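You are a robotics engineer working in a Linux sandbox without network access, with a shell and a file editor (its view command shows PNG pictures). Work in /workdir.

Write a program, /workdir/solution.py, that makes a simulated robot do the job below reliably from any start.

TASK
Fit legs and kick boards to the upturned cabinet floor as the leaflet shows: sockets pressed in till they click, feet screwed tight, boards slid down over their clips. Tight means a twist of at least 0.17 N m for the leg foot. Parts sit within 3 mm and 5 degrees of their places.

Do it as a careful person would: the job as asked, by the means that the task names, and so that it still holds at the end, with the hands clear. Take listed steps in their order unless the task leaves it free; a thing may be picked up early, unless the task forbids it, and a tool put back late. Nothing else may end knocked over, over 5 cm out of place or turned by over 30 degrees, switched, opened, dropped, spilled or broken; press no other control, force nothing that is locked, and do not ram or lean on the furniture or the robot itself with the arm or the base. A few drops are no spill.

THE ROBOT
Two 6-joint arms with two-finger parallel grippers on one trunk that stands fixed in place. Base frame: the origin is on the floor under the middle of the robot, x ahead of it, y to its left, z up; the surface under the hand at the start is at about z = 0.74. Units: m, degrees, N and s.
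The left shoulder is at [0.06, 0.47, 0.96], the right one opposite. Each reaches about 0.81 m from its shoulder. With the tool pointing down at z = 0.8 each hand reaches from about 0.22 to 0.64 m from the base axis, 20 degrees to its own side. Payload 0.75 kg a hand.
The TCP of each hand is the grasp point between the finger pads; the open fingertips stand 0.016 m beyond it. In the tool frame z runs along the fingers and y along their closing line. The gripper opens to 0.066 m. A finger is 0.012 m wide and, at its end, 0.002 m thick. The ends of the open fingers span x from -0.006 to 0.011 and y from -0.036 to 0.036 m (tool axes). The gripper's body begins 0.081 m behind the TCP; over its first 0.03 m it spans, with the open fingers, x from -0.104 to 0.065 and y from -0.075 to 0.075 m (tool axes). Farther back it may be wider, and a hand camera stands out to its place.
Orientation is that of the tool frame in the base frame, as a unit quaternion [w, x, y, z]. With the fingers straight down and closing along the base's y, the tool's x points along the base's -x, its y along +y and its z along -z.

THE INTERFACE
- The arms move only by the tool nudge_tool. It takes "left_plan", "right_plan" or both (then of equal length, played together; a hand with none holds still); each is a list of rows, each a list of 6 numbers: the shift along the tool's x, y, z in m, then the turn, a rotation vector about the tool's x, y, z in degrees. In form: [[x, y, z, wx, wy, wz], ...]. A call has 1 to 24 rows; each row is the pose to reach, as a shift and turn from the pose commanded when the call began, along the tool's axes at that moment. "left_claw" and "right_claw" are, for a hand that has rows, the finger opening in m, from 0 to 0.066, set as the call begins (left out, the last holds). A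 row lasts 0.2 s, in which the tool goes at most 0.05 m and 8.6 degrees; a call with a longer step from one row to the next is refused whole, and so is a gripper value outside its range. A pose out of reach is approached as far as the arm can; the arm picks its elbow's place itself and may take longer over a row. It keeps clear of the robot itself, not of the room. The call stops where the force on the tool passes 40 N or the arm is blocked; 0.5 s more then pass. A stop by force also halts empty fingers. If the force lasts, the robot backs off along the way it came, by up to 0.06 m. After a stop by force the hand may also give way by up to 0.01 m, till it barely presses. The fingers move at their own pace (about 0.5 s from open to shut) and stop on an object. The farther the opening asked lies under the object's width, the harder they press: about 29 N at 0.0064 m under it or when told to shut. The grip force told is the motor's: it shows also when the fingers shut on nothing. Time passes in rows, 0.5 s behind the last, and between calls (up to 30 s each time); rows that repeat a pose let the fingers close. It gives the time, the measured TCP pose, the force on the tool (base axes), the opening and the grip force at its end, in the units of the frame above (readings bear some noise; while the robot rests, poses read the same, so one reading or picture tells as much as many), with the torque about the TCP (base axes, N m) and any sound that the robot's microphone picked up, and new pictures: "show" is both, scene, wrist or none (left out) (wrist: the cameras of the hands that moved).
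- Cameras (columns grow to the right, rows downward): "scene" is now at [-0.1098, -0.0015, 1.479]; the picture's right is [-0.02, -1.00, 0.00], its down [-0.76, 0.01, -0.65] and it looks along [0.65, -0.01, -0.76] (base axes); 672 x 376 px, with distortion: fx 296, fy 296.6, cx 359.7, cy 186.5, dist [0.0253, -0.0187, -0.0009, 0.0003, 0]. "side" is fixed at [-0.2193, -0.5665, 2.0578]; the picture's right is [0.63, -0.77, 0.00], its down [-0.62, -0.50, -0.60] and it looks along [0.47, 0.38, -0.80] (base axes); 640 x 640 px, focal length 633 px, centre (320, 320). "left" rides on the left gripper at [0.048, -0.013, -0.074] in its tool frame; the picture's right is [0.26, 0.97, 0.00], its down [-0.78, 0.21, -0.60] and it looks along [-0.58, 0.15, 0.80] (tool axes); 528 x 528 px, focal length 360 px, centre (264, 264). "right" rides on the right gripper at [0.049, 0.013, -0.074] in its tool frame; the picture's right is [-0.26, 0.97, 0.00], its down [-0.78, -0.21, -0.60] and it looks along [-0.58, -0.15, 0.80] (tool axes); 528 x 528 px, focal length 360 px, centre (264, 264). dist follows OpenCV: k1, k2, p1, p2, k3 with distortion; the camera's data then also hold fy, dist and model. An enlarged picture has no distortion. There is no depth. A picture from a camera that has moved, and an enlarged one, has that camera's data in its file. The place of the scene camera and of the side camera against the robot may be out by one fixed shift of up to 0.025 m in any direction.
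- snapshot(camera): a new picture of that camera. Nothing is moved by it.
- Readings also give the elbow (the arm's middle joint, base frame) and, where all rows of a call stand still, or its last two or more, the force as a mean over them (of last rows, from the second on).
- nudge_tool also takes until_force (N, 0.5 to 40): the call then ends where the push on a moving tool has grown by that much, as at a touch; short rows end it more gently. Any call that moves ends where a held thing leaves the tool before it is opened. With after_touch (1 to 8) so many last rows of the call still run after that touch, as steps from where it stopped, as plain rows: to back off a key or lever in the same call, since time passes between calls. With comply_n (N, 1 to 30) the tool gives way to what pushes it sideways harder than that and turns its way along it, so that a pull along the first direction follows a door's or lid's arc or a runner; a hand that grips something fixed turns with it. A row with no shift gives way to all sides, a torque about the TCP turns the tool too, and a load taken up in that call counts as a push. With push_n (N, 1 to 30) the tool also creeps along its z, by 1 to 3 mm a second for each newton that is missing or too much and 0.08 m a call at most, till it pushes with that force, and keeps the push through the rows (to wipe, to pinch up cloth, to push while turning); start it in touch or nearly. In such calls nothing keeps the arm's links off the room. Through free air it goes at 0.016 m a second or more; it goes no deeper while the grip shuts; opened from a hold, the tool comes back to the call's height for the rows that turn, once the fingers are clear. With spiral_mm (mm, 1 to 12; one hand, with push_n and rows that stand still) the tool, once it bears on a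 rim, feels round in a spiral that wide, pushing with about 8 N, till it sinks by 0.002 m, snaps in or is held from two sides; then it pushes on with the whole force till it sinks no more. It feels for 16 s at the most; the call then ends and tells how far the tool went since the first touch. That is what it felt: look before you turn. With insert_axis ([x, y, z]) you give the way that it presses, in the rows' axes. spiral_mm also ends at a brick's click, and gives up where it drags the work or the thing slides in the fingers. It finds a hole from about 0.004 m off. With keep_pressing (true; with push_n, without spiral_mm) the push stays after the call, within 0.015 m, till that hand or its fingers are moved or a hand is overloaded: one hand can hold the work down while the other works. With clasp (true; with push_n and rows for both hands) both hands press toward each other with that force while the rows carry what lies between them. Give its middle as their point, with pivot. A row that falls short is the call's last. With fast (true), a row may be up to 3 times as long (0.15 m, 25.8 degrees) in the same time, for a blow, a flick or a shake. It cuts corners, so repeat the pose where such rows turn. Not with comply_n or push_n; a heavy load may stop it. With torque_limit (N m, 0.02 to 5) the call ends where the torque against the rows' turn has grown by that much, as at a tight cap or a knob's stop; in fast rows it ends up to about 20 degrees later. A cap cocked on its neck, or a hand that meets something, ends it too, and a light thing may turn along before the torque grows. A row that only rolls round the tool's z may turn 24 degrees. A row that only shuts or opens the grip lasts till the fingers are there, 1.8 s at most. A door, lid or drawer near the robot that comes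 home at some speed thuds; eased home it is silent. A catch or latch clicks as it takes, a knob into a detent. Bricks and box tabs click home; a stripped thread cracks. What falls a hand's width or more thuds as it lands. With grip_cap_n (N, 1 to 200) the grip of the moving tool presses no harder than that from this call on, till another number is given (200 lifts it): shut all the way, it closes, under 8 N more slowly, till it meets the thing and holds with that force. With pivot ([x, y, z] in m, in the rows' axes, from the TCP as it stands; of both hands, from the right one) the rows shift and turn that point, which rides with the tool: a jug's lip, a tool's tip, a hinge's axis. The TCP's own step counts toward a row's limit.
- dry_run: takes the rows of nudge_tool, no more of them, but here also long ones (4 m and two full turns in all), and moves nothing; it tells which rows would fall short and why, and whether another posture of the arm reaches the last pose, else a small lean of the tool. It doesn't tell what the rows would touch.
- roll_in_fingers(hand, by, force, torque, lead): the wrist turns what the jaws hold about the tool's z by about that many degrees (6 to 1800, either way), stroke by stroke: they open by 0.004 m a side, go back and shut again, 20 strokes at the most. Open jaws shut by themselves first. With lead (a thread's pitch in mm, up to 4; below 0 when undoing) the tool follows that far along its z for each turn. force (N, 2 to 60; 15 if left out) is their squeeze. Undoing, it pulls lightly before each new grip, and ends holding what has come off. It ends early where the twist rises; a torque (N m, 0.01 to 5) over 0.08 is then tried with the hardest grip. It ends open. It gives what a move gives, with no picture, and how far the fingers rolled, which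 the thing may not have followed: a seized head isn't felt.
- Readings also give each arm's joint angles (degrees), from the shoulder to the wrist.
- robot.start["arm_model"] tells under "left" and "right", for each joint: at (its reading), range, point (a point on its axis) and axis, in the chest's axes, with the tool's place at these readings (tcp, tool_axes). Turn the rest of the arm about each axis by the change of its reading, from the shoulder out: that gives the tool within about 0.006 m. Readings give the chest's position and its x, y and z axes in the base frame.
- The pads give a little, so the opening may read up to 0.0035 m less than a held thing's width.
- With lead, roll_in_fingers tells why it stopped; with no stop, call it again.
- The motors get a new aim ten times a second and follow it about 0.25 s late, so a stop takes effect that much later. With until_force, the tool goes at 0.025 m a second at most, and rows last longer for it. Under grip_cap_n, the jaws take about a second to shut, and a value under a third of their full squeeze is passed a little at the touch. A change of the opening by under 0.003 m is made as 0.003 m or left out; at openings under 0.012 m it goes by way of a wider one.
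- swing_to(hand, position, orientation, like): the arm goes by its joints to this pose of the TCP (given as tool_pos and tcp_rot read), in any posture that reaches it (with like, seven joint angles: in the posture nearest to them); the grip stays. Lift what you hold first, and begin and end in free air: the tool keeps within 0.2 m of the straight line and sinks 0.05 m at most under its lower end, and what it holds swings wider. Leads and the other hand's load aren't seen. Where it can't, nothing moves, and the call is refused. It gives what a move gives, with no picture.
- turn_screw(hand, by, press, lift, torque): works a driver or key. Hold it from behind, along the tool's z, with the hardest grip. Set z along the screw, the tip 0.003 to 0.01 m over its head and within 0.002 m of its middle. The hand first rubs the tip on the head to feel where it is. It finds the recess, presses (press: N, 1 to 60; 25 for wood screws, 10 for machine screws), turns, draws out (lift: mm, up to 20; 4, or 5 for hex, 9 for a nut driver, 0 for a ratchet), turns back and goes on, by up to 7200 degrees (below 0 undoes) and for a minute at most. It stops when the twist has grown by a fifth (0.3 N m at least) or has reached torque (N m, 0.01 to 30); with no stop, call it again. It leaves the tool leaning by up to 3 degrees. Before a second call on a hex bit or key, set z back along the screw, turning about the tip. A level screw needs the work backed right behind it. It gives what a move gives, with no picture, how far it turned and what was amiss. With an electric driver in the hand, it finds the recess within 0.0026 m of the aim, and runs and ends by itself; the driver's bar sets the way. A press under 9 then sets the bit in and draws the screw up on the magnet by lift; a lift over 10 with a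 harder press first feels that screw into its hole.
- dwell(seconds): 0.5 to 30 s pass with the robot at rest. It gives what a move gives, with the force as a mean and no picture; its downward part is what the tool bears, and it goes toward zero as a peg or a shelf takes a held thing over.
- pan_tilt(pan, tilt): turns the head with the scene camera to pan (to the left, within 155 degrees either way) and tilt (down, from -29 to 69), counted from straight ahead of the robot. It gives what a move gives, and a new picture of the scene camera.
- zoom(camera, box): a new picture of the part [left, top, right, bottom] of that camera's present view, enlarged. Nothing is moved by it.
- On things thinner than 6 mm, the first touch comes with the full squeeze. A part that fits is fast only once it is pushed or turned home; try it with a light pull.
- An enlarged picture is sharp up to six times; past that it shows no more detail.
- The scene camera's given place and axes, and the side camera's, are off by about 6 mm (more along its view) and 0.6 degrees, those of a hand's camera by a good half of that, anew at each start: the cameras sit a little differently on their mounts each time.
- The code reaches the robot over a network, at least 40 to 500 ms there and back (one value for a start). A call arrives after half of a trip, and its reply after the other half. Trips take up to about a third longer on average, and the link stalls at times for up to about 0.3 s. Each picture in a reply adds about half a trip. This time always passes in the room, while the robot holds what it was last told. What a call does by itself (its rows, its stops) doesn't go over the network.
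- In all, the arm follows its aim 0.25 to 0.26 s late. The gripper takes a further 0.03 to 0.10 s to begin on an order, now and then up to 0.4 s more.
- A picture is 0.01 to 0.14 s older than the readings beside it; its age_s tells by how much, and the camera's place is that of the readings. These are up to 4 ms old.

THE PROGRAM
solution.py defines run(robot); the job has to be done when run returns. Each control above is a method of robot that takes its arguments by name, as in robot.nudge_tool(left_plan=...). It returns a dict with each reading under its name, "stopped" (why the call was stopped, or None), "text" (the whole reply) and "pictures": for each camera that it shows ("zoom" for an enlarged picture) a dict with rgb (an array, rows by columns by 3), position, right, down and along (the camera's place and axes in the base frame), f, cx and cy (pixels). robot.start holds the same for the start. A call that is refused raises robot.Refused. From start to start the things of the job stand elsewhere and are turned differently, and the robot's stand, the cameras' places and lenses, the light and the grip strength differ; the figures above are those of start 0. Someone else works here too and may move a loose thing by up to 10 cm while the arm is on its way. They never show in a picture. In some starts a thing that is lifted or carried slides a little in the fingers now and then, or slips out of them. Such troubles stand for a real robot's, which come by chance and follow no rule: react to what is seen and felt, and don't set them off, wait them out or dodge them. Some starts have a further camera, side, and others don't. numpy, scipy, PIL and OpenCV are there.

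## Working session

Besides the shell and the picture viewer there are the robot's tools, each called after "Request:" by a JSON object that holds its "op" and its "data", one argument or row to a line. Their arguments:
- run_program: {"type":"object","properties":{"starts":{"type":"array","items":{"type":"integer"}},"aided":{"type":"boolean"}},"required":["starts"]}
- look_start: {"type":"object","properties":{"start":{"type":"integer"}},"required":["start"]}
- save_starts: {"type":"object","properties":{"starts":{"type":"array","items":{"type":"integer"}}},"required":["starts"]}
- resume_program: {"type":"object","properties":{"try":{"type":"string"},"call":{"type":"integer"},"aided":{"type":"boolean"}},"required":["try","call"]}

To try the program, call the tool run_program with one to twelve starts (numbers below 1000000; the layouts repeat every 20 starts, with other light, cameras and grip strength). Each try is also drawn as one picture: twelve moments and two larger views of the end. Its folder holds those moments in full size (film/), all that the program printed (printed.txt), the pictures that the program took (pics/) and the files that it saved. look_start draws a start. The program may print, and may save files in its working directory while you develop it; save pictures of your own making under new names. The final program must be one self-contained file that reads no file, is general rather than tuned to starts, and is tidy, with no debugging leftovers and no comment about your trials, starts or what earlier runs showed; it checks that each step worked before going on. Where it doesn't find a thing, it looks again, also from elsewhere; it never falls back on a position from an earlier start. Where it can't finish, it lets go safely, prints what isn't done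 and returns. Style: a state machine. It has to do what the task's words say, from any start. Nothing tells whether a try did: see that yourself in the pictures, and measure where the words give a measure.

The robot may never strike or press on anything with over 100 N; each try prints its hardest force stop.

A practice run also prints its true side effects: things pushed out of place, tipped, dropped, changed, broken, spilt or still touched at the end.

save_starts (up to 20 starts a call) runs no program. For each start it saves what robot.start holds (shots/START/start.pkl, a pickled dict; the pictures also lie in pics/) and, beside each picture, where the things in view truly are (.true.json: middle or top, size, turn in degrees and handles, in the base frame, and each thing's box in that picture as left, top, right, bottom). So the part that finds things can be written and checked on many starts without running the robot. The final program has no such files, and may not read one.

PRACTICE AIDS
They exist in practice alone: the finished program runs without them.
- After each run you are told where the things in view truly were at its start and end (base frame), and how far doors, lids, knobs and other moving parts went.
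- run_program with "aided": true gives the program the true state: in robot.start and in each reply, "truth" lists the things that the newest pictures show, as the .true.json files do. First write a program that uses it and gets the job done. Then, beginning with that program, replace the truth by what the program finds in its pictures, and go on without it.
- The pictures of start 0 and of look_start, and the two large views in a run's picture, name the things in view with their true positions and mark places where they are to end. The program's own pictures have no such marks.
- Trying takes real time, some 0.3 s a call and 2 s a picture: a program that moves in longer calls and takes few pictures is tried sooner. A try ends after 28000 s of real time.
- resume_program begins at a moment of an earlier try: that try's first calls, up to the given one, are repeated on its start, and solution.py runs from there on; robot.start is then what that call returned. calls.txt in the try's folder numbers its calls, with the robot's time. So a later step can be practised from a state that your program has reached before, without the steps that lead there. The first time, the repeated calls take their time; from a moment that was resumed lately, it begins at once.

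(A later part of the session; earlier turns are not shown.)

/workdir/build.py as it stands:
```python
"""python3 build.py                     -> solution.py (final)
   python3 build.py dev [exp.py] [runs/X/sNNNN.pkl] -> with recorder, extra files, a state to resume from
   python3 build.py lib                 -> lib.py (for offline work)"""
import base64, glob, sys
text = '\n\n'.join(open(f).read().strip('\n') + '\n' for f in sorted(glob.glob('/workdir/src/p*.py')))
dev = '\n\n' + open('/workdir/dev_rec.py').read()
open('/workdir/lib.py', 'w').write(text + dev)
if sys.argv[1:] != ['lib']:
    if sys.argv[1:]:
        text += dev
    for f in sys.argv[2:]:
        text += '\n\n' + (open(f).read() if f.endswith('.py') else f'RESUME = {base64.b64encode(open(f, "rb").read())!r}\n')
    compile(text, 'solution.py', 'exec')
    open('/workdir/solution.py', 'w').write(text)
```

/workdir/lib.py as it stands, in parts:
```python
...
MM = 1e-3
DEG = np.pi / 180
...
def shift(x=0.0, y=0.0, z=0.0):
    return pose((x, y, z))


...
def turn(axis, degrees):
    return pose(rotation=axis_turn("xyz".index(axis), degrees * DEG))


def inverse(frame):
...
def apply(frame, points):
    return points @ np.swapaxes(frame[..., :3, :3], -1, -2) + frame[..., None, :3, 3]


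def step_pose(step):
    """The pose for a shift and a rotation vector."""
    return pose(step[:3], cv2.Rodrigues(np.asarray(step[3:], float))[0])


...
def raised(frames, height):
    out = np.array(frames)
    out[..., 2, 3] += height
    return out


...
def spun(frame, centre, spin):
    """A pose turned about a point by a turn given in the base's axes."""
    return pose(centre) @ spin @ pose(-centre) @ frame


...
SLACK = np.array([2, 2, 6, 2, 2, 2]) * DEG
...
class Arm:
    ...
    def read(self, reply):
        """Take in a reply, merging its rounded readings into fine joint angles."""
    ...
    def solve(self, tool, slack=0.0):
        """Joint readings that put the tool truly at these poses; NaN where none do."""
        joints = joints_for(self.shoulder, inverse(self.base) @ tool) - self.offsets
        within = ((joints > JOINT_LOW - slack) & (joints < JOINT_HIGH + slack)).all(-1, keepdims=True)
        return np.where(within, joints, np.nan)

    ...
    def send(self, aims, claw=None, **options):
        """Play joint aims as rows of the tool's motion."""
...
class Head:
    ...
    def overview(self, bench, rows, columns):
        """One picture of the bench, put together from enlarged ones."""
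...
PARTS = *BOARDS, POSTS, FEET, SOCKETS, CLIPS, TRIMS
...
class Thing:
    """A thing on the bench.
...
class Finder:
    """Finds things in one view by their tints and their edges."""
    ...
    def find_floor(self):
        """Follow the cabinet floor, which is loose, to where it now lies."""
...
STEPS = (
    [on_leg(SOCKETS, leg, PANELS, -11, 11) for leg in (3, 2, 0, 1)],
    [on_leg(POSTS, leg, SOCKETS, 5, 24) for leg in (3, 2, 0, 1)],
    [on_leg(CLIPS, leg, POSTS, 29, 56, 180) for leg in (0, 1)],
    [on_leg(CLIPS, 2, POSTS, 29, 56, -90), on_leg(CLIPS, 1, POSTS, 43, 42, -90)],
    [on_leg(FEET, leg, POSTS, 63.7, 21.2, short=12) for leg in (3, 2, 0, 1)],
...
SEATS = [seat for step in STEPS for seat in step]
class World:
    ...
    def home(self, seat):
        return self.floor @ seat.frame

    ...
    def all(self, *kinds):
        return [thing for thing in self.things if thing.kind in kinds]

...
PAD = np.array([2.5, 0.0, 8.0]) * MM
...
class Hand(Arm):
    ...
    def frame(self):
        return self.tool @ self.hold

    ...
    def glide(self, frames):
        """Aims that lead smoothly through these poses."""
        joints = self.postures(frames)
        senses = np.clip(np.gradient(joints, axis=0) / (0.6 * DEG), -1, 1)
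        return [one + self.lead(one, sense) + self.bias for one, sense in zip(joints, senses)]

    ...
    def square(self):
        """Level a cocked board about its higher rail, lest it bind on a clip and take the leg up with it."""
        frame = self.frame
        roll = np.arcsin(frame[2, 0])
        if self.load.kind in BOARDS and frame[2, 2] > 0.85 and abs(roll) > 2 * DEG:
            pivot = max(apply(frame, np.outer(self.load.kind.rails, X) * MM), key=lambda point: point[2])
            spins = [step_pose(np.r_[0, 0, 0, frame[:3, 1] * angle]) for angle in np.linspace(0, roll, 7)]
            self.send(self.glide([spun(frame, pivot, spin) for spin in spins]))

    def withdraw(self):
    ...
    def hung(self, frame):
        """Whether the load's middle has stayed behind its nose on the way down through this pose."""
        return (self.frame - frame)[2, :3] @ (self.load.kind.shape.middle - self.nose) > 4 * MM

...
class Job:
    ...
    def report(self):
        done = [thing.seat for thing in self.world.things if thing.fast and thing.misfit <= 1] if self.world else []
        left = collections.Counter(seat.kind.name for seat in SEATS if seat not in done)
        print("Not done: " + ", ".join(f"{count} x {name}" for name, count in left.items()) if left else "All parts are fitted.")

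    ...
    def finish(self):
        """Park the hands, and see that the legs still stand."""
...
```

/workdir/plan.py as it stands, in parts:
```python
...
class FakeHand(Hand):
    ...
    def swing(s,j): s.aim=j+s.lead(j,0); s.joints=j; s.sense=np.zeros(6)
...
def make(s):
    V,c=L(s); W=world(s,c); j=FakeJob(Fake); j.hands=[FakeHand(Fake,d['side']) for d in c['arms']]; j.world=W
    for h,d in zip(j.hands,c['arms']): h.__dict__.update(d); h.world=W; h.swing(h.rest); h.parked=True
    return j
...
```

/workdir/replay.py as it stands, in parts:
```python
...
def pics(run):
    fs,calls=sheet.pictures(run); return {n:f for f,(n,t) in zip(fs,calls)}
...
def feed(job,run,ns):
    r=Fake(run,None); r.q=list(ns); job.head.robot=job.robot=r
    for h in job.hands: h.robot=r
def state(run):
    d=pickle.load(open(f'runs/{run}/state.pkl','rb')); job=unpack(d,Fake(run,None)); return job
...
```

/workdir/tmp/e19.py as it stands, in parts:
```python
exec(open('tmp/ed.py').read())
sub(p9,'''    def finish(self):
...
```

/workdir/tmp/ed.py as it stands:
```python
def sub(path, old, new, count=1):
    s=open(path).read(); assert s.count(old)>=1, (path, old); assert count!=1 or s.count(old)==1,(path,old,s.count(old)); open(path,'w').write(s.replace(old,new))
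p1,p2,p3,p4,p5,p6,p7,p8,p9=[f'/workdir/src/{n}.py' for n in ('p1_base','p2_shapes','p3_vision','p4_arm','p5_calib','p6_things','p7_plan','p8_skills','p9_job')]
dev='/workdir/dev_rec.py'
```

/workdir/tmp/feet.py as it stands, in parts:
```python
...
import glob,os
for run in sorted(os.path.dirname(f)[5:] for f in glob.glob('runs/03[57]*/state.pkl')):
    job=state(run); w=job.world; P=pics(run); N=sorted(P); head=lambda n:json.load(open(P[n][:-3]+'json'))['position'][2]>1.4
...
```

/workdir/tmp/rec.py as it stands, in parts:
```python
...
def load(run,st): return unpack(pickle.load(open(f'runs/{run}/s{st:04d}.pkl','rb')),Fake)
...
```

```bash
cd /workdir && cat src/p4*; nproc; free -g
```

```text
# ---------------------------------------------------------------- arms

UPPER_ARM = np.array([0.06, 0.0, 0.30])
FOREARM = 0.30
HAND_LENGTH = 0.1997
FLANGE = axis_turn(1, np.pi / 2)
JOINT_LOW = np.array([-170, -98, 19, -170, 7, -170]) * DEG
JOINT_HIGH = np.array([170, 69.3, 152, 170, 123, 170]) * DEG
SLACK = np.array([2, 2, 6, 2, 2, 2]) * DEG
OPEN = 0.066


def chain(shoulder, joints):
    """Tool poses, and each joint's point and axis, for joint angles (..., 6)."""
    joints = np.asarray(joints, float)
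    links = (None, None, UPPER_ARM, np.array([FOREARM, 0, 0]), None, None)
    point = np.broadcast_to(shoulder, joints.shape[:-1] + (3,))
    frame, points, axes = np.eye(3), [], []
    for k, axis in enumerate((2, 1, 1, 0, 1, 0)):
        if links[k] is not None:
            point = point + frame @ links[k]
        frame = frame @ axis_turn(axis, joints[..., k] - (np.pi / 2 if k == 2 else 0))
        points.append(point)
        axes.append(frame[..., axis])
    tool = np.zeros(joints.shape[:-1] + (4, 4))
    tool[..., :3, :3] = frame @ FLANGE
    tool[..., :3, 3] = point + HAND_LENGTH * frame[..., 0]
    tool[..., 3, 3] = 1
    return tool, np.stack(points, -2), np.stack(axes, -2)


def joints_for(shoulder, tool):
    """Elbow-up joint angles for tool poses (..., 4, 4); NaN where out of reach."""
    wrist = tool[..., :3, 3] - HAND_LENGTH * tool[..., :3, 2] - shoulder
    upper, crank = np.linalg.norm(UPPER_ARM), np.arctan2(UPPER_ARM[0], UPPER_ARM[2])
    cosine = ((wrist ** 2).sum(-1) - upper ** 2 - FOREARM ** 2) / (2 * upper * FOREARM)
    bend = np.arccos(np.where(abs(cosine) < 1, cosine, np.nan))
    waist = np.arctan2(wrist[..., 1], wrist[..., 0])
    lift = (np.arctan2(np.hypot(wrist[..., 0], wrist[..., 1]), wrist[..., 2]) - crank
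            - np.arctan2(FOREARM * np.sin(bend), upper + FOREARM * cosine))
    forearm = axis_turn(2, waist) @ axis_turn(1, lift + bend + crank - np.pi / 2)
    rest = np.swapaxes(forearm, -1, -2) @ tool[..., :3, :3] @ FLANGE.T
    return np.stack([waist, lift, bend + crank,
                     np.arctan2(rest[..., 1, 0], -rest[..., 2, 0]),
                     np.arccos(np.clip(rest[..., 0, 0], -1, 1)),
                     np.arctan2(rest[..., 0, 1], rest[..., 0, 2])], -1)


class Arm:
    """One arm: calibrated kinematics, and control that makes up for sag and friction."""

    STIFFNESS = np.array([200.0, 280.0, 235.0, 47.0, 125.0, 35.0])
    TOLERANCE = np.array([0.025, 0.03, 0.04, 0.07, 0.06, 0.12]) * DEG

    def __init__(self, robot, side):
        self.robot, self.side = robot, side
        self.sign = 1 if side == "left" else -1
        self.mirror = np.array([-self.sign, 1, 1, -self.sign, 1, -self.sign])
        start = robot.start
        self.shoulder = np.array(start["arm_model"][side]["point"][1]) + [0, 0, 0.96]
        self.offsets, self.base, self.heard = np.zeros(6), np.eye(4), ""
        self.read(start)
        self.given_mount = inverse(self.tool) @ camera_pose(start["pictures"][side])
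        self.mount = self.given_mount
        self.lens = start["pictures"][side]
        self.aim = self.wanted = self.joints.copy()
        self.sense = np.zeros(6)
        self.rest = self.solve(shift(0.25, 0.55 * self.sign, 1.05) @ TOOL_DOWN)

    def read_tool(self, reply):
        return quaternion_pose(reply[self.side + "_tool_pos"], reply[self.side + "_tcp_rot"])

    def read(self, reply):
        """Take in a reply, merging its rounded readings into fine joint angles."""
        rough = np.delete(reply[self.side + "_joint angles"], 2) * DEG * self.mirror
        tool, points, axes = chain(self.shoulder, rough)
        told = self.read_tool(reply)
        elbow_rate = np.cross(axes, points[2] - points).T * [1, 1, 0, 0, 0, 0]
        rates = np.r_[np.cross(axes, tool[:3, 3] - points).T, elbow_rate, axes.T, np.eye(6)]
        errors = np.r_[told[:3, 3] - tool[:3, 3], reply[self.side + "_elbow"] - points[2],
                       pose_step(told @ inverse(tool))[3:], np.zeros(6)]
        weights = np.repeat([7.0, 3.5, 1.0, 1.0, 1.0], 3)
        self.joints = rough + np.linalg.lstsq(rates * weights[:, None], errors * weights)[0]
        self.force = np.array(reply[self.side + "_ft_force"])
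        self.moment = np.array(reply[self.side + "_moment"])
        self.opening = reply[self.side + "_finger_gap"]
        self.heard += reply.get("heard", "")

    def tool_at(self, joints):
        return self.base @ chain(self.shoulder, joints + self.offsets)[0]

    @property
    def tool(self):
        return self.tool_at(self.joints)

    def look(self, points=None, margin=10 * MM):
        """A picture from the hand's camera, whole or enlarged about these points."""
        if points is None:
            picture = self.robot.snapshot(camera=self.side)["pictures"][self.side]
        else:
            box = self.view_from(self.tool, self.opening).box(points, margin)
            picture = self.robot.zoom(camera=self.side, box=box)["pictures"]["zoom"]
        joints = joints_for(self.shoulder, camera_pose(picture) @ inverse(self.given_mount))
        if abs(joints - self.joints).max() < 3 * DEG:
            self.joints = joints
        return self.view_from(self.tool, self.opening, picture)

    def view_from(self, tool, opening, picture=None):
        """The camera's view past the fingers; a narrow gap between them is kept open to their very faces."""
        view = View(picture or self.lens, tool @ self.mount)
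        view.screens = [(fingers(round(max(opening, 0.02), 3)), tool, 2.5 * MM)]
        return view

    def solve(self, tool, slack=0.0):
        """Joint readings that put the tool truly at these poses; NaN where none do."""
        joints = joints_for(self.shoulder, inverse(self.base) @ tool) - self.offsets
        within = ((joints > JOINT_LOW - slack) & (joints < JOINT_HIGH + slack)).all(-1, keepdims=True)
        return np.where(within, joints, np.nan)

    def gravity(self, joints):
        tool, points, axes = chain(self.shoulder, joints)
        masses = ((0.8, 0.3 * points[1] + 0.7 * points[2], 2), (0.7, (points[2] + points[3]) / 2, 3),
                  (0.9, points[3] + tool[:3, :3] @ [-0.015, 0, 0.09], 6))
        torque = np.zeros(6)
        for mass, centre, count in masses:
            torque[:count] += (np.cross(centre - points, -9.81 * mass * UP) * axes).sum(1)[:count]
        return torque

    def edges(self, joints):
        """How far the aim must lead each joint to move it backward, and forward."""
        torque = self.gravity(joints)
        sag = -np.array([0, 0.16, 0.14, 0.65, 0.55, 0]) * torque
        friction = np.array([0.24, 0.14, 0.5, 0.18, 0.2, 0.3]) + [0, 0.08, 0, 0, 0, 0] * abs(torque)
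        return np.array([sag - friction, sag + friction]) * DEG

    def lead(self, joints, sense):
        back, forth = self.edges(joints)
        return (back + forth) / 2 + sense * (forth - back) / 2

    def yield_to(self, joints, force, point):
        """The extra aim that makes the hand exert this force at a point."""
        _, points, axes = chain(self.shoulder, joints + self.offsets)
        return np.cross(axes, point - points) @ force / self.STIFFNESS

    def swing(self, joints):
        """Go to these joints by the robot's own planner, which also resets the aim."""
        aim = joints + self.lead(joints, 0)
        tool = chain(self.shoulder, aim)[0]
        reply = self.robot.swing_to(
            hand=self.side, position=tool[:3, 3].tolist(),
            orientation=np.roll(Rotation.from_matrix(tool[:3, :3]).as_quat(), 1).tolist(),
            like=np.insert(aim * self.mirror / DEG, 2, 0).tolist())
        self.aim, self.sense = aim, np.zeros(6)
        self.read(reply)

    def rows_to(self, aims, pace):
        """Split a path of joint aims into steps that a row can take."""
        rows, last = [], self.aim
        for aim in aims:
            for count in itertools.count(1):
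                between = np.linspace(last, aim, count + 1)
                tools = chain(self.shoulder, between)[0]
                steps = pose_step(inverse(tools[:-1]) @ tools[1:])
                if np.linalg.norm(steps.reshape(-1, 2, 3) / [[0.046], [7.4 * DEG]], axis=2).max() < pace:
                    break
            rows += list(between[1:])
            last = aim
        return np.array(rows)

    def send(self, aims, claw=None, **options):
        """Play joint aims as rows of the tool's motion."""
        rows, self.wanted = self.rows_to(aims, 3 if options.get("fast") else 1), aims[-1]
        if claw is not None:
            options[self.side + "_claw"] = float(np.clip(claw, 0, OPEN))
        while len(rows):
            steps = pose_step(inverse(chain(self.shoulder, self.aim)[0]) @ chain(self.shoulder, rows[:24])[0])
            steps[:, 3:] /= DEG
            count = np.argmax(np.r_[np.linalg.norm(steps[:, 3:], axis=1) > 100, True])
            reply = self.robot.nudge_tool(**{self.side + "_plan": steps[:count].tolist()}, **options)
            self.aim, rows = rows[count - 1], rows[count:]
            self.read(reply)
            if reply["stopped"] or "out of reach" in reply["text"] and abs(self.aim - self.joints).max() > 4 * DEG:
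                self.aim = self.joints + self.lead(self.joints, 0)
                raise Trouble(f"the {self.side} arm was {reply['stopped'] or 'kept from its aim'}")

    def follow(self, path, claw=None):
        """Run along a path of joint readings, leading each joint the way it moves."""
        aims, last = [], self.joints
        for joints in path:
            moving = abs(joints - last) > self.TOLERANCE
            self.sense = np.where(moving, np.sign(joints - last), self.sense)
            last = np.where(moving, joints, last)
            aims.append(joints + self.lead(joints, self.sense))
        self.send(aims, claw)
2
               total        used        free      shared  buff/cache   available
Mem:               3           0           3           0           0           3
Swap:              0           0           0
```

```bash
cd /workdir && cat > tmp/sq.py <<'EOF'
import sys; sys.path.insert(0,'.')
from plan import *
j=make(3); W=j.world; h=j.hands[1]
seat=STEPS[6][0]; kind=seat.kind
entry=raised(W.home(seat),seat.depth)
h.load=Thing(kind,entry); h.width=.016
tool=entry@shift(0,0,0.08)@turn('x',180)
for tw in (0,180):
    t=tool@turn('z',tw)
    if np.isfinite(h.solve(t)).all(): tool=t;break
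h.hold=inverse(tool)@entry
h.swing(h.solve(tool))
print('rails',kind.rails,'middle',kind.shape.middle*1e3)
def show(n):
    f=h.frame; print(n,'roll',np.degrees(np.arcsin(f[2,0])).round(2),'rails z',(apply(f,np.outer(kind.rails,X)*MM)[:,2]-entry[2,3]).round(4)*1e3, 'xy',(f[:2,3]-entry[:2,3]).round(4)*1e3)
for ang in (8.6,-8.6):
    h.hold=inverse(tool)@spun(entry,apply(tool,PAD[None])[0],step_pose(np.r_[0,0,0,entry[:3,1]*ang*DEG])); h.swing(h.solve(tool))
    show('cocked')
    for r in kind.rails:
        h.nose=np.array([r*MM,0,0]); print('  nose',r,'hung',h.hung(entry), ((h.frame - entry)[2, :3] @ (kind.shape.middle - h.nose)*1e3).round(1))
    h.bias=np.zeros(6); h.square(); show('squared')
EOF
python3 tmp/sq.py
```

```text
rails (-72.5, 57.5) middle [ 0.   -4.65 45.  ]
cocked roll -8.6 rails z [12.  -7.4] xy [-10.7   0.2]
  nose -72.5 hung False -11.3
  nose 57.5 hung True 8.1
squared roll 0.54 rails z [16.5 17.7] xy [-10.1   0.5]
cocked roll 8.6 rails z [-10.4   9. ] xy [10.8 -0.2]
  nose -72.5 hung True 10.3
  nose 57.5 hung False -9.1Traceback (most recent call last):
  File "/workdir/tmp/sq.py", line 21, in <module>
    h.bias=np.zeros(6); h.square(); show('squared')
                        ~~~~~~~~^^
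  File "/workdir/lib.py", line 2102, in square
    self.send(self.glide([spun(frame, pivot, spin) for spin in spins]))
              ~~~~~~~~~~^^^^^^^^^^^^^^^^^^^^^^^^^^^^^^^^^^^^^^^^^^^^^^
  File "/workdir/lib.py", line 1925, in glide
    joints = self.postures(frames)
  File "/workdir/lib.py", line 1912, in postures
    raise Trouble(f"the {self.side} arm cannot reach that far")
lib.Trouble: the right arm cannot reach that far
```

```bash
cd /workdir && cat > tmp/e20.py <<'EOF'
exec(open('tmp/ed.py').read())
sub(p8,'''            spins = [step_pose(np.r_[0, 0, 0, frame[:3, 1] * angle]) for angle in np.linspace(0, roll, 7)]
            self.send(self.glide([spun(frame, pivot, spin) for spin in spins]))
''','''            frames = np.array([spun(frame, pivot, step_pose(np.r_[0, 0, 0, frame[:3, 1] * angle])) for angle in np.linspace(0, roll, 7)])
            reachable = np.isfinite(self.solve(frames @ inverse(self.hold), SLACK)[:, 0])
            self.send(self.glide([frame, frame, *frames[reachable]]))
''')
EOF
python3 tmp/e20.py && python3 build.py lib && python3 tmp/sq.py && cat > tmp/fin.py <<'EOF'
import sys; sys.path.insert(0,'.')
from replay import *
import glob,os
for run in sorted(os.path.dirname(f)[5:] for f in glob.glob('runs/03[57]*/state.pkl')):
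    job=state(run); w=job.world; P=pics(run); N=sorted(P); head=lambda n:json.load(open(P[n][:-3]+'json'))['position'][2]>1.4
    k=max(k for k in range(1,len(N)-1) if head(N[k]) and head(N[k+1]) and not head(N[k-1]))
    w.things=[t for t in w.things if t.kind not in PARTS]
    for s in SEATS: w.things.append(Thing(s.kind,w.home(s),s,fast=True))
    feed(job,run,N[k:k+2]); f=Finder(job.head.overview(w.bench,1,2),w); f.find_floor()
    for h in job.hands: h.parked=True
    feed(job,run,N[k:k+2]); job.finish(); print(run,end=' '); job.report()
EOF
python3 tmp/fin.py
```

```text
rails (-72.5, 57.5) middle [ 0.   -4.65 45.  ]
cocked roll -8.6 rails z [12.  -7.4] xy [-10.7   0.2]
  nose -72.5 hung False -11.3
  nose 57.5 hung True 8.1
squared roll 0.54 rails z [16.5 17.7] xy [-10.1   0.5]
cocked roll 8.6 rails z [-10.4   9. ] xy [10.8 -0.2]
  nose -72.5 hung True 10.3
  nose 57.5 hung False -9.1
squared roll 0.81 rails z [0.  1.9] xy [ 9.1 -0.7]
035_start92 All parts are fitted.
035_start93 All parts are fitted.
035_start99 Not done: 3 x foot
037_start100 Not done: 1 x foot
037_start103 All parts are fitted.
037_start111 Not done: 1 x foot
037_start118 All parts are fitted.
```

```bash
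cd /workdir && python3 build.py && python3 -c "import ast;ast.parse(open('solution.py').read())" && python3 -m pyflakes solution.py 2>/dev/null | head; wc -l solution.py; grep -nE "open\(|pickle|imwrite|truth|savez" solution.py; rm -rf tmp/src_run038; cp -r src tmp/src_run038; cp solution.py tmp/solution_run038.py; df -h /workdir | tail -1
```

```text
2723 solution.py
/dev/vda        252G   13G   69G  16% /
```

Request:
{"op": "run_program", "data": {
  "starts": [120,121,122,123,124,125,126,127,128,129]
}}

```text
start 120: the program ran to its end; ended at 2350 s after 1011 calls; force stops 0; side effects: none; picture: runs/039_start120/film.png
truly, at the start (base frame, m): leg post middle [0.671, 0.342, 0.78], turned -5.0 degrees; leg post middle [0.285, 0.141, 0.78], turned -83.0 degrees; leg post middle [0.472, 0.499, 0.78], turned 76.0 degrees; leg post middle [0.61, 0.279, 0.78], turned -123.0 degrees; kick board clip middle [0.569, 0.416, 0.747], turned 128.0 degrees; kick board clip middle [0.427, 0.42, 0.747], turned 111.0 degrees; kick board clip middle [0.307, 0.559, 0.747], turned 176.0 degrees; kick board clip middle [0.756, 0.391, 0.747], turned -66.0 degrees; long kick board middle [0.731, -0.405, 0.785], turned 83.0 degrees; short kick board middle [0.308, -0.344, 0.785], turned 101.0 degrees; corner trim middle [0.658, -0.416, 0.785], turned -128.0 degrees; leg socket middle [0.335, 0.252, 0.76], turned -94.0 degrees; leg socket middle [0.309, 0.366, 0.76], turned -83.0 degrees; leg socket middle [0.671, 0.05, 0.76], turned -35.0 degrees; leg socket middle [0.501, 0.255, 0.76], turned -158.0 degrees; leg foot middle [0.563, -0.42, 0.759], turned -98.0 degrees
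truly, at the end (base frame, m): leg post middle [0.411, -0.036, 0.803], turned -91.0 degrees; leg post middle [0.541, -0.039, 0.803], turned 179.0 degrees; leg post middle [0.414, 0.134, 0.803], turned 88.0 degrees; leg post middle [0.544, 0.131, 0.803], turned -91.0 degrees; kick board clip middle [0.402, -0.036, 0.794], turned -91.0 degrees; kick board clip middle [0.541, -0.048, 0.794], turned -1.0 degrees; kick board clip middle [0.406, 0.134, 0.794], turned -92.0 degrees; kick board clip middle [0.411, -0.045, 0.808], turned -1.0 degrees; long kick board middle [0.372, 0.066, 0.803], turned -91.0 degrees; short kick board middle [0.484, -0.079, 0.803], turned -1.0 degrees; corner trim middle [0.369, -0.076, 0.803], turned -91.0 degrees; leg socket middle [0.414, 0.134, 0.767], turned -91.0 degrees; leg socket middle [0.541, -0.039, 0.767], turned 179.0 degrees; leg socket middle [0.544, 0.131, 0.767], turned 89.0 degrees; leg foot middle [0.411, -0.036, 0.84], turned -58.0 degrees; leg foot middle [0.544, 0.131, 0.84], turned -58.0 degrees
All parts are fitted.

start 121: the program ran to its end; ended at 1970 s after 949 calls; force stops 0; side effects: none; picture: runs/039_start121/film.png
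truly, at the start (base frame, m): leg post middle [0.659, 0.301, 0.78], turned 150.0 degrees; leg post middle [0.304, 0.473, 0.78], turned 161.0 degrees; leg post middle [0.672, 0.054, 0.78], turned -18.0 degrees; leg post middle [0.354, 0.584, 0.78], turned 94.0 degrees; kick board clip middle [0.334, 0.314, 0.747], turned -85.0 degrees; kick board clip middle [0.69, 0.476, 0.747], turned 16.0 degrees; kick board clip middle [0.536, 0.482, 0.747], turned -169.0 degrees; kick board clip middle [0.532, 0.632, 0.747], turned -15.0 degrees; long kick board middle [0.413, -0.236, 0.793], turned -7.0 degrees; short kick board middle [0.404, -0.311, 0.793], turned -7.0 degrees; corner trim middle [0.562, -0.398, 0.785], turned -100.0 degrees; leg socket middle [0.439, 0.489, 0.76], turned 63.0 degrees; leg socket middle [0.473, 0.362, 0.76], turned 97.0 degrees; leg socket middle [0.648, 0.125, 0.76], turned -67.0 degrees; leg socket middle [0.579, 0.385, 0.76], turned -45.0 degrees; leg foot middle [0.347, -0.16, 0.76], turned 164.0 degrees
truly, at the end (base frame, m): leg post middle [0.414, 0.185, 0.803], turned 180.0 degrees; leg post middle [0.544, 0.015, 0.803], turned 0.0 degrees; leg post middle [0.414, 0.015, 0.803], turned 180.0 degrees; leg post middle [0.545, 0.185, 0.803], turned 90.0 degrees; kick board clip middle [0.406, 0.186, 0.794], turned -90.0 degrees; kick board clip middle [0.415, 0.006, 0.808], turned 0.0 degrees; kick board clip middle [0.545, 0.006, 0.794], turned 0.0 degrees; kick board clip middle [0.406, 0.015, 0.794], turned -90.0 degrees; long kick board middle [0.373, 0.116, 0.803], turned -90.0 degrees; short kick board middle [0.488, -0.026, 0.803], turned 0.0 degrees; corner trim middle [0.373, -0.026, 0.803], turned -90.0 degrees; leg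 socket middle [0.544, 0.015, 0.767], turned 180.0 degrees; leg socket middle [0.545, 0.185, 0.767], turned 90.0 degrees; leg socket middle [0.414, 0.015, 0.767], turned 0.0 degrees; leg socket middle [0.415, 0.185, 0.767], turned 0.0 degrees; leg foot middle [0.545, 0.185, 0.84], turned -147.0 degrees
All parts are fitted.

start 122: the program ran to its end; ended at 2450 s after 1128 calls; force stops 0; side effects: none; picture: runs/039_start122/film.png
truly, at the start (base frame, m): leg post middle [0.566, 0.293, 0.78], turned -144.0 degrees; leg post middle [0.677, 0.041, 0.78], turned -9.0 degrees; leg post middle [0.343, 0.234, 0.78], turned -97.0 degrees; leg post middle [0.511, 0.104, 0.78], turned 125.0 degrees; kick board clip middle [0.446, 0.271, 0.747], turned -16.0 degrees; kick board clip middle [0.317, 0.309, 0.747], turned 89.0 degrees; kick board clip middle [0.316, 0.419, 0.747], turned -22.0 degrees; kick board clip middle [0.69, 0.378, 0.747], turned 179.0 degrees; long kick board middle [0.428, -0.439, 0.793], turned -5.0 degrees; short kick board middle [0.421, -0.515, 0.793], turned -5.0 degrees; corner trim middle [0.656, -0.375, 0.785], turned -168.0 degrees; leg socket middle [0.335, 0.141, 0.76], turned 153.0 degrees; leg socket middle [0.411, 0.377, 0.76], turned 122.0 degrees; leg socket middle [0.623, 0.199, 0.76], turned -137.0 degrees; leg socket middle [0.434, 0.174, 0.76], turned 80.0 degrees; leg foot middle [0.298, -0.375, 0.759], turned -87.0 degrees
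truly, at the end (base frame, m): leg post middle [0.417, -0.015, 0.803], turned 179.0 degrees; leg post middle [0.416, -0.185, 0.803], turned -90.0 degrees; leg post middle [0.547, -0.015, 0.803], turned 179.0 degrees; leg post middle [0.547, -0.185, 0.803], turned 180.0 degrees; kick board clip middle [0.408, -0.015, 0.794], turned -91.0 degrees; kick board clip middle [0.547, -0.193, 0.794], turned 0.0 degrees; kick board clip middle [0.408, -0.185, 0.794], turned -90.0 degrees; kick board clip middle [0.417, -0.193, 0.808], turned 1.0 degrees; long kick board middle [0.376, -0.084, 0.803], turned -90.0 degrees; short kick board middle [0.49, -0.225, 0.803], turned 0.0 degrees; corner trim middle [0.375, -0.225, 0.803], turned -90.0 degrees; leg socket middle [0.547, -0.015, 0.767], turned 90.0 degrees; leg socket middle [0.417, -0.015, 0.767], turned 90.0 degrees; leg socket middle [0.417, -0.185, 0.767], turned 180.0 degrees; leg socket middle [0.547, -0.185, 0.767], turned 0.0 degrees; leg foot middle [0.416, -0.185, 0.84], turned -123.0 degrees
All parts are fitted.

start 123: the program ran to its end; ended at 2701 s after 1187 calls; force stops 0; side effects: none; picture: runs/039_start123/film.png
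truly, at the start (base frame, m): leg post middle [0.392, -0.084, 0.78], turned 85.0 degrees; leg post middle [0.472, 0.386, 0.78], turned 7.0 degrees; leg post middle [0.472, 0.098, 0.78], turned 1.0 degrees; leg post middle [0.621, 0.049, 0.78], turned -93.0 degrees; kick board clip middle [0.65, 0.304, 0.747], turned -63.0 degrees; kick board clip middle [0.511, 0.32, 0.747], turned -113.0 degrees; kick board clip middle [0.689, 0.231, 0.747], turned -107.0 degrees; kick board clip middle [0.671, 0.114, 0.747], turned 106.0 degrees; long kick board middle [0.505, -0.45, 0.793], turned 8.0 degrees; short kick board middle [0.516, -0.525, 0.793], turned 8.0 degrees; corner trim middle [0.722, -0.606, 0.785], turned -146.0 degrees; leg socket middle [0.381, -0.204, 0.76], turned -11.0 degrees; leg socket middle [0.415, 0.218, 0.76], turned 21.0 degrees; leg socket middle [0.548, 0.053, 0.76], turned -9.0 degrees; leg socket middle [0.547, 0.216, 0.76], turned 60.0 degrees; leg foot middle [0.373, -0.352, 0.759], turned 140.0 degrees
truly, at the end (base frame, m): leg post middle [0.643, -0.067, 0.804], turned 0.0 degrees; leg post middle [0.515, -0.065, 0.803], turned 180.0 degrees; leg post middle [0.644, -0.237, 0.803], turned -89.0 degrees; leg post middle [0.513, -0.236, 0.803], turned 180.0 degrees; kick board clip middle [0.505, -0.236, 0.794], turned -91.0 degrees; kick board clip middle [0.506, -0.065, 0.794], turned -90.0 degrees; kick board clip middle [0.644, -0.245, 0.794], turned 1.0 degrees; kick board clip middle [0.514, -0.245, 0.808], turned 0.0 degrees; long kick board middle [0.473, -0.134, 0.803], turned -91.0 degrees; short kick board middle [0.587, -0.277, 0.803], turned 0.0 degrees; corner trim middle [0.471, -0.277, 0.803], turned -91.0 degrees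; leg socket middle [0.645, -0.067, 0.768], turned 0.0 degrees; leg socket middle [0.515, -0.066, 0.767], turned -90.0 degrees; leg socket middle [0.514, -0.236, 0.767], turned -90.0 degrees; leg socket middle [0.644, -0.237, 0.767], turned -90.0 degrees; leg foot middle [0.515, -0.065, 0.84], turned -148.0 degrees
Setback: the left arm was stopped in row 22 (left hand): the held thing left the tool; the commanded pose is now the measured one.
All parts are fitted.

start 124: the program ran to its end; ended at 2495 s after 1118 calls; force stops 0; side effects: none; picture: runs/039_start124/film.png
truly, at the start (base frame, m): leg post middle [0.703, 0.18, 0.78], turned -164.0 degrees; leg post middle [0.464, 0.53, 0.78], turned -178.0 degrees; leg post middle [0.587, 0.484, 0.78], turned 94.0 degrees; leg post middle [0.554, 0.305, 0.78], turned 30.0 degrees; kick board clip middle [0.35, 0.243, 0.747], turned 53.0 degrees; kick board clip middle [0.595, 0.219, 0.747], turned 130.0 degrees; kick board clip middle [0.357, 0.346, 0.747], turned -40.0 degrees; kick board clip middle [0.501, 0.231, 0.747], turned 15.0 degrees; long kick board middle [0.422, -0.491, 0.785], turned -51.0 degrees; short kick board middle [0.517, -0.282, 0.785], turned 2.0 degrees; corner trim middle [0.778, -0.355, 0.785], turned -63.0 degrees; leg socket middle [0.428, 0.225, 0.76], turned -169.0 degrees; leg socket middle [0.411, 0.426, 0.76], turned 95.0 degrees; leg socket middle [0.33, 0.132, 0.76], turned -14.0 degrees; leg socket middle [0.548, 0.387, 0.76], turned -48.0 degrees; leg foot middle [0.326, -0.156, 0.759], turned -72.0 degrees
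truly, at the end (base frame, m): leg post middle [0.462, -0.082, 0.803], turned 89.0 degrees; leg post middle [0.465, 0.088, 0.803], turned 179.0 degrees; leg post middle [0.592, -0.084, 0.803], turned -1.0 degrees; leg post middle [0.595, 0.086, 0.803], turned 89.0 degrees; kick board clip middle [0.592, -0.092, 0.794], turned 0.0 degrees; kick board clip middle [0.462, -0.09, 0.808], turned 0.0 degrees; kick board clip middle [0.456, 0.089, 0.794], turned -91.0 degrees; kick board clip middle [0.453, -0.082, 0.794], turned -91.0 degrees; long kick board middle [0.422, 0.02, 0.803], turned -91.0 degrees; short kick board middle [0.535, -0.124, 0.803], turned 0.0 degrees; corner trim middle [0.419, -0.123, 0.803], turned -91.0 degrees; leg socket middle [0.462, -0.082, 0.767], turned 89.0 degrees; leg socket middle [0.465, 0.088, 0.767], turned 89.0 degrees; leg socket middle [0.592, -0.084, 0.767], turned -91.0 degrees; leg socket middle [0.595, 0.086, 0.767], turned -1.0 degrees; leg foot middle [0.594, 0.086, 0.84], turned -57.0 degrees
All parts are fitted.

start 125: the program ran to its end; ended at 2752 s after 1206 calls; force stops 0; side effects: none; picture: runs/039_start125/film.png
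truly, at the start (base frame, m): leg post middle [0.644, 0.275, 0.78], turned 161.0 degrees; leg post middle [0.591, 0.461, 0.78], turned 13.0 degrees; leg post middle [0.682, 0.453, 0.78], turned 52.0 degrees; leg post middle [0.471, 0.43, 0.78], turned 10.0 degrees; kick board clip middle [0.356, 0.519, 0.747], turned -77.0 degrees; kick board clip middle [0.633, 0.34, 0.747], turned 66.0 degrees; kick board clip middle [0.392, 0.651, 0.747], turned -31.0 degrees; kick board clip middle [0.487, 0.537, 0.747], turned 57.0 degrees; long kick board middle [0.52, -0.43, 0.785], turned 26.0 degrees; short kick board middle [0.435, -0.291, 0.793], turned 0.0 degrees; corner trim middle [0.544, -0.188, 0.785], turned 82.0 degrees; leg socket middle [0.337, 0.309, 0.76], turned 176.0 degrees; leg socket middle [0.47, 0.629, 0.76], turned -178.0 degrees; leg socket middle [0.716, 0.38, 0.76], turned 67.0 degrees; leg socket middle [0.459, 0.331, 0.76], turned -53.0 degrees; leg foot middle [0.279, 0.006, 0.759], turned 79.0 degrees
truly, at the end (base frame, m): leg post middle [0.417, 0.187, 0.803], turned 179.0 degrees; leg post middle [0.547, 0.186, 0.803], turned -1.0 degrees; leg post middle [0.416, 0.017, 0.803], turned -90.0 degrees; leg post middle [0.546, 0.016, 0.803], turned 180.0 degrees; kick board clip middle [0.407, 0.017, 0.794], turned -91.0 degrees; kick board clip middle [0.416, 0.008, 0.808], turned 0.0 degrees; kick board clip middle [0.408, 0.188, 0.794], turned -91.0 degrees; kick board clip middle [0.546, 0.008, 0.794], turned 0.0 degrees; long kick board middle [0.375, 0.119, 0.803], turned -91.0 degrees; short kick board middle [0.489, -0.024, 0.803], turned 0.0 degrees; corner trim middle [0.374, -0.024, 0.803], turned -89.0 degrees; leg socket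 middle [0.546, 0.016, 0.767], turned 90.0 degrees; leg socket middle [0.547, 0.186, 0.767], turned 180.0 degrees; leg socket middle [0.416, 0.017, 0.767], turned 0.0 degrees; leg socket middle [0.417, 0.187, 0.767], turned 0.0 degrees; leg foot middle [0.546, 0.016, 0.84], turned 125.0 degrees
Setback: the fingers did not get down beside the post.
Setback: a foot is not where it was.
Setback: the hand was pushed off its line.
Setback: the right arm cannot reach that far.
All parts are fitted.

start 126: the program ran to its end; ended at 2275 s after 1053 calls; force stops 0; side effects: none; picture: runs/039_start126/film.png
truly, at the start (base frame, m): leg post middle [0.365, 0.31, 0.78], turned -84.0 degrees; leg post middle [0.484, 0.347, 0.78], turned 19.0 degrees; leg post middle [0.407, 0.388, 0.78], turned 76.0 degrees; leg post middle [0.598, 0.247, 0.78], turned 169.0 degrees; kick board clip middle [0.532, 0.563, 0.747], turned -42.0 degrees; kick board clip middle [0.589, 0.331, 0.747], turned 164.0 degrees; kick board clip middle [0.382, 0.455, 0.747], turned -60.0 degrees; kick board clip middle [0.704, 0.452, 0.747], turned 38.0 degrees; long kick board middle [0.522, -0.434, 0.785], turned -174.0 degrees; short kick board middle [0.431, -0.325, 0.793], turned -12.0 degrees; corner trim middle [0.611, -0.269, 0.785], turned -148.0 degrees; leg socket middle [0.303, 0.271, 0.76], turned -85.0 degrees; leg socket middle [0.392, 0.537, 0.76], turned -14.0 degrees; leg socket middle [0.668, 0.271, 0.76], turned 59.0 degrees; leg socket middle [0.499, 0.432, 0.76], turned 85.0 degrees; leg foot middle [0.278, -0.141, 0.759], turned -119.0 degrees
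truly, at the end (base frame, m): leg post middle [0.545, -0.036, 0.803], turned -180.0 degrees; leg post middle [0.415, 0.134, 0.803], turned 0.0 degrees; leg post middle [0.546, 0.134, 0.803], turned 90.0 degrees; leg post middle [0.415, -0.036, 0.803], turned 90.0 degrees; kick board clip middle [0.407, 0.135, 0.794], turned -90.0 degrees; kick board clip middle [0.407, -0.036, 0.794], turned -91.0 degrees; kick board clip middle [0.546, -0.044, 0.794], turned 1.0 degrees; kick board clip middle [0.415, -0.044, 0.808], turned 1.0 degrees; long kick board middle [0.374, 0.066, 0.803], turned -90.0 degrees; short kick board middle [0.489, -0.076, 0.803], turned 0.0 degrees; corner trim middle [0.375, -0.076, 0.803], turned -90.0 degrees; leg socket middle [0.416, 0.134, 0.767], turned 180.0 degrees; leg socket middle [0.545, -0.036, 0.767], turned -90.0 degrees; leg socket middle [0.415, -0.036, 0.767], turned 90.0 degrees; leg socket middle [0.546, 0.134, 0.767], turned 90.0 degrees; leg foot middle [0.415, 0.134, 0.84], turned -101.0 degrees
Setback: a socket is not where it was.
All parts are fitted.

start 127: the program ran to its end; ended at 2120 s after 984 calls; force stops 0; side effects: none; picture: runs/039_start127/film.png
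truly, at the start (base frame, m): leg post middle [0.734, 0.246, 0.78], turned 144.0 degrees; leg post middle [0.444, 0.224, 0.78], turned 3.0 degrees; leg post middle [0.573, 0.328, 0.78], turned 123.0 degrees; leg post middle [0.797, 0.285, 0.78], turned -76.0 degrees; kick board clip middle [0.426, 0.334, 0.747], turned -158.0 degrees; kick board clip middle [0.346, 0.321, 0.747], turned -30.0 degrees; kick board clip middle [0.518, 0.402, 0.747], turned -135.0 degrees; kick board clip middle [0.599, 0.209, 0.747], turned 68.0 degrees; long kick board middle [0.439, -0.338, 0.793], turned 4.0 degrees; short kick board middle [0.444, -0.413, 0.793], turned 4.0 degrees; corner trim middle [0.624, -0.35, 0.785], turned -7.0 degrees; leg socket middle [0.36, 0.204, 0.76], turned -97.0 degrees; leg socket middle [0.437, 0.527, 0.76], turned 117.0 degrees; leg socket middle [0.404, 0.414, 0.76], turned 178.0 degrees; leg socket middle [0.327, 0.486, 0.76], turned 100.0 degrees; leg foot middle [0.401, -0.202, 0.767], turned -89.0 degrees
truly, at the end (base frame, m): leg post middle [0.415, 0.084, 0.803], turned 180.0 degrees; leg post middle [0.546, 0.084, 0.803], turned -1.0 degrees; leg post middle [0.545, -0.086, 0.803], turned 90.0 degrees; leg post middle [0.415, -0.086, 0.803], turned -90.0 degrees; kick board clip middle [0.407, -0.086, 0.794], turned -90.0 degrees; kick board clip middle [0.416, -0.095, 0.808], turned 0.0 degrees; kick board clip middle [0.407, 0.085, 0.794], turned -90.0 degrees; kick board clip middle [0.546, -0.095, 0.794], turned 0.0 degrees; long kick board middle [0.374, 0.015, 0.803], turned -90.0 degrees; short kick board middle [0.489, -0.127, 0.803], turned 0.0 degrees; corner trim middle [0.375, -0.127, 0.803], turned -91.0 degrees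; leg socket middle [0.546, 0.084, 0.767], turned -90.0 degrees; leg socket middle [0.416, -0.086, 0.767], turned 180.0 degrees; leg socket middle [0.416, 0.084, 0.767], turned 90.0 degrees; leg socket middle [0.546, -0.086, 0.767], turned 0.0 degrees; leg foot middle [0.415, 0.084, 0.84], turned -101.0 degrees
All parts are fitted.

start 128: the program ran to its end; ended at 2635 s after 1164 calls; force stops 0; side effects: none; picture: runs/039_start128/film.png
truly, at the start (base frame, m): leg post middle [0.485, 0.361, 0.78], turned 39.0 degrees; leg post middle [0.68, 0.135, 0.78], turned -173.0 degrees; leg post middle [0.487, 0.541, 0.78], turned 15.0 degrees; leg post middle [0.692, 0.2, 0.78], turned -77.0 degrees; kick board clip middle [0.482, 0.304, 0.747], turned 94.0 degrees; kick board clip middle [0.361, 0.376, 0.747], turned 34.0 degrees; kick board clip middle [0.628, 0.462, 0.747], turned -167.0 degrees; kick board clip middle [0.388, 0.497, 0.747], turned 40.0 degrees; long kick board middle [0.479, -0.307, 0.793], turned 6.0 degrees; short kick board middle [0.526, -0.471, 0.785], turned -177.0 degrees; corner trim middle [0.666, -0.357, 0.785], turned -148.0 degrees; leg socket middle [0.493, 0.204, 0.76], turned 77.0 degrees; leg socket middle [0.662, 0.314, 0.76], turned 148.0 degrees; leg socket middle [0.592, 0.203, 0.76], turned 178.0 degrees; leg socket middle [0.362, 0.206, 0.76], turned 39.0 degrees; leg foot middle [0.314, -0.212, 0.759], turned 22.0 degrees
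truly, at the end (base frame, m): leg post middle [0.465, 0.078, 0.803], turned 92.0 degrees; leg post middle [0.594, 0.083, 0.803], turned -178.0 degrees; leg post middle [0.602, -0.087, 0.803], turned -87.0 degrees; leg post middle [0.471, -0.092, 0.803], turned -178.0 degrees; kick board clip middle [0.463, -0.093, 0.794], turned -88.0 degrees; kick board clip middle [0.602, -0.095, 0.794], turned 3.0 degrees; kick board clip middle [0.456, 0.078, 0.794], turned -88.0 degrees; kick board clip middle [0.472, -0.101, 0.808], turned 3.0 degrees; long kick board middle [0.427, 0.007, 0.803], turned -88.0 degrees; short kick board middle [0.547, -0.129, 0.803], turned 3.0 degrees; corner trim middle [0.432, -0.135, 0.803], turned -86.0 degrees; leg socket middle [0.465, 0.078, 0.767], turned 92.0 degrees; leg socket middle [0.595, 0.083, 0.767], turned -178.0 degrees; leg socket middle [0.471, -0.092, 0.767], turned 92.0 degrees; leg socket middle [0.601, -0.087, 0.767], turned 2.0 degrees; leg foot middle [0.594, 0.083, 0.84], turned 83.0 degrees
All parts are fitted.

start 129: the program ran to its end; ended at 2064 s after 995 calls; force stops 0; side effects: none; picture: runs/039_start129/film.png
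truly, at the start (base frame, m): leg post middle [0.478, 0.376, 0.78], turned -79.0 degrees; leg post middle [0.559, 0.307, 0.78], turned -89.0 degrees; leg post middle [0.649, 0.02, 0.78], turned -167.0 degrees; leg post middle [0.356, 0.428, 0.78], turned 84.0 degrees; kick board clip middle [0.281, 0.067, 0.747], turned -1.0 degrees; kick board clip middle [0.427, 0.287, 0.747], turned -92.0 degrees; kick board clip middle [0.637, 0.34, 0.747], turned -158.0 degrees; kick board clip middle [0.559, 0.429, 0.747], turned -157.0 degrees; long kick board middle [0.433, -0.363, 0.793], turned 5.0 degrees; short kick board middle [0.375, -0.481, 0.785], turned 162.0 degrees; corner trim middle [0.579, -0.292, 0.785], turned -75.0 degrees; leg socket middle [0.332, 0.217, 0.76], turned 108.0 degrees; leg socket middle [0.336, 0.301, 0.76], turned 86.0 degrees; leg socket middle [0.522, 0.231, 0.76], turned -97.0 degrees; leg socket middle [0.753, 0.279, 0.76], turned 45.0 degrees; leg foot middle [0.298, -0.295, 0.759], turned -168.0 degrees
truly, at the end (base frame, m): leg post middle [0.414, 0.086, 0.803], turned 180.0 degrees; leg post middle [0.545, 0.085, 0.803], turned -91.0 degrees; leg post middle [0.414, -0.085, 0.803], turned 0.0 degrees; leg post middle [0.544, -0.085, 0.803], turned 1.0 degrees; kick board clip middle [0.406, -0.084, 0.794], turned -90.0 degrees; kick board clip middle [0.406, 0.086, 0.794], turned -90.0 degrees; kick board clip middle [0.545, -0.092, 0.794], turned 1.0 degrees; kick board clip middle [0.415, -0.093, 0.808], turned 2.0 degrees; long kick board middle [0.373, 0.017, 0.803], turned -90.0 degrees; short kick board middle [0.489, -0.125, 0.803], turned 1.0 degrees; corner trim middle [0.373, -0.126, 0.803], turned -91.0 degrees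; leg socket middle [0.415, 0.086, 0.767], turned 90.0 degrees; leg socket middle [0.544, -0.085, 0.767], turned 0.0 degrees; leg socket middle [0.545, 0.085, 0.767], turned -90.0 degrees; leg socket middle [0.414, -0.084, 0.767], turned 0.0 degrees; leg foot middle [0.414, -0.085, 0.84], turned -148.0 degrees
All parts are fitted.
```

```bash
cd /workdir; cat tol.py; cmp solution.py tmp/solution_run038.py && echo same; ls runs/039_start120 runs/039_start120/film; python3 tol.py <<'EOF'
120 411 -36 541 -39 414 134 544 131 372 66 -91 484 -79 -1 369 -76 -91
121 544 15 545 185 414 15 415 185 373 116 -90 488 -26 0 373 -26 -90
122 547 -15 417 -15 417 -185 547 -185 376 -84 -90 490 -225 0 375 -225 -90
123 645 -67 515 -66 514 -236 644 -237 473 -134 -91 587 -277 0 471 -277 -91
124 462 -82 465 88 592 -84 595 86 422 20 -91 535 -124 0 419 -123 -91
125 546 16 547 186 416 17 417 187 375 119 -91 489 -24 0 374 -24 -89
126 416 134 545 -36 415 -36 546 134 374 66 -90 489 -76 0 375 -76 -90
127 546 84 416 -86 416 84 546 -86 374 15 -90 489 -127 0 375 -127 -91
128 465 78 595 83 471 -92 601 -87 427 7 -88 547 -129 3 432 -135 -86
129 415 86 544 -85 545 85 414 -84 373 17 -90 489 -125 1 373 -126 -91
EOF
```

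```text
"""tol.py 'name sx sy x4, long x y a, short x y a, trim x y a' (mm): errors in the floor's frame"""
import sys, numpy as np
LEGS=np.array([[-65,85],[-65,-85],[65,-85],[65,85]])
NOM={'long':((-108.8+3.35,15),-90),'short':((7.5,-128.8+3.35),0),'trim':((-108.8+3.3,-128.8+3.3),-90)}
for line in sys.stdin:
    w=line.split()
    if not w: continue
    v=np.array(w[1:],float); S=v[:8].reshape(4,2); c=S.mean(0); d=S-c
    L=np.array([LEGS[np.argmin(np.linalg.norm(LEGS-p,axis=1))] for p in d])
    a=np.arctan2((L[:,0]*d[:,1]-L[:,1]*d[:,0]).sum(),(L*d).sum()); R=np.array([[np.cos(a),-np.sin(a)],[np.sin(a),np.cos(a)]])
    out=f'{w[0]} floor {c.round(1)} {np.degrees(a):.1f}'
    for (n,(p,ang)),(x,y,t) in zip(NOM.items(),v[8:].reshape(-1,3)):
        e=R.T@(np.array([x,y])-c)-p; out+=f' | {n} {e.round(1)} ={np.linalg.norm(e):.1f} {(t-np.degrees(a)-ang+45)%90-45:.1f}deg'
    print(out)
same
runs/039_start120:
calls.txt
film
film.png
pics
printed.txt
solution.py

runs/039_start120/film:
00_0s.png
01_51s.png
02_103s.png
03_223s.png
04_354s.png
05_547s.png
06_846s.png
07_1048s.png
08_1289s.png
09_1590s.png
10_1959s.png
11_2350s.png
120 floor [477.5  47.5] -1.1 | long [-0.4  1.4] =1.5 0.1deg | short [ 1.5 -0.9] =1.7 0.1deg | trim [-0.6 -0.1] =0.6 0.1deg
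121 floor [479.5 100. ] -0.2 | long [-1.1  0.6] =1.3 0.2deg | short [ 1.5 -0.5] =1.6 0.2deg | trim [-0.5 -0.9] =1.0 0.2deg
122 floor [ 482. -100.] 0.0 | long [-0.5  1. ] =1.1 0.0deg | short [0.5 0.5] =0.7 0.0deg | trim [-1.5  0.5] =1.6 0.0deg
123 floor [ 579.5 -151.5] -0.4 | long [-1.2  1.8] =2.1 -0.6deg | short [0.8 0. ] =0.8 0.4deg | trim [-2.2 -0.7] =2.3 -0.6deg
124 floor [528.5   2. ] -1.0 | long [-1.3  1.2] =1.8 -0.0deg | short [ 1.1 -0.4] =1.2 1.0deg | trim [-1.9 -1.3] =2.3 -0.0deg
125 floor [481.5 101.5] -0.4 | long [-1.2  1.8] =2.1 -0.6deg | short [0.8 0. ] =0.8 0.4deg | trim [-1.2 -0.7] =1.4 1.4deg
126 floor [480.5  49. ] -0.2 | long [-1.1  1.6] =2.0 0.2deg | short [1.5 0.5] =1.5 0.2deg | trim [0.5 0.1] =0.5 0.2deg
127 floor [481.  -1.] 0.0 | long [-1.5  1. ] =1.8 0.0deg | short [ 0.5 -0.5] =0.7 0.0deg | trim [-0.5 -0.5] =0.7 -1.0deg
128 floor [533.   -4.5] 2.1 | long [-0.1  0.4] =0.4 -0.1deg | short [2.  0.5] =2.0 0.9deg | trim [-0.2 -1.2] =1.2 1.9deg
129 floor [479.5   0.5] -0.4 | long [-1.2  0.8] =1.4 0.4deg | short [2.8 0. ] =2.8 1.4deg | trim [-0.2 -1.7] =1.7 -0.6deg
```

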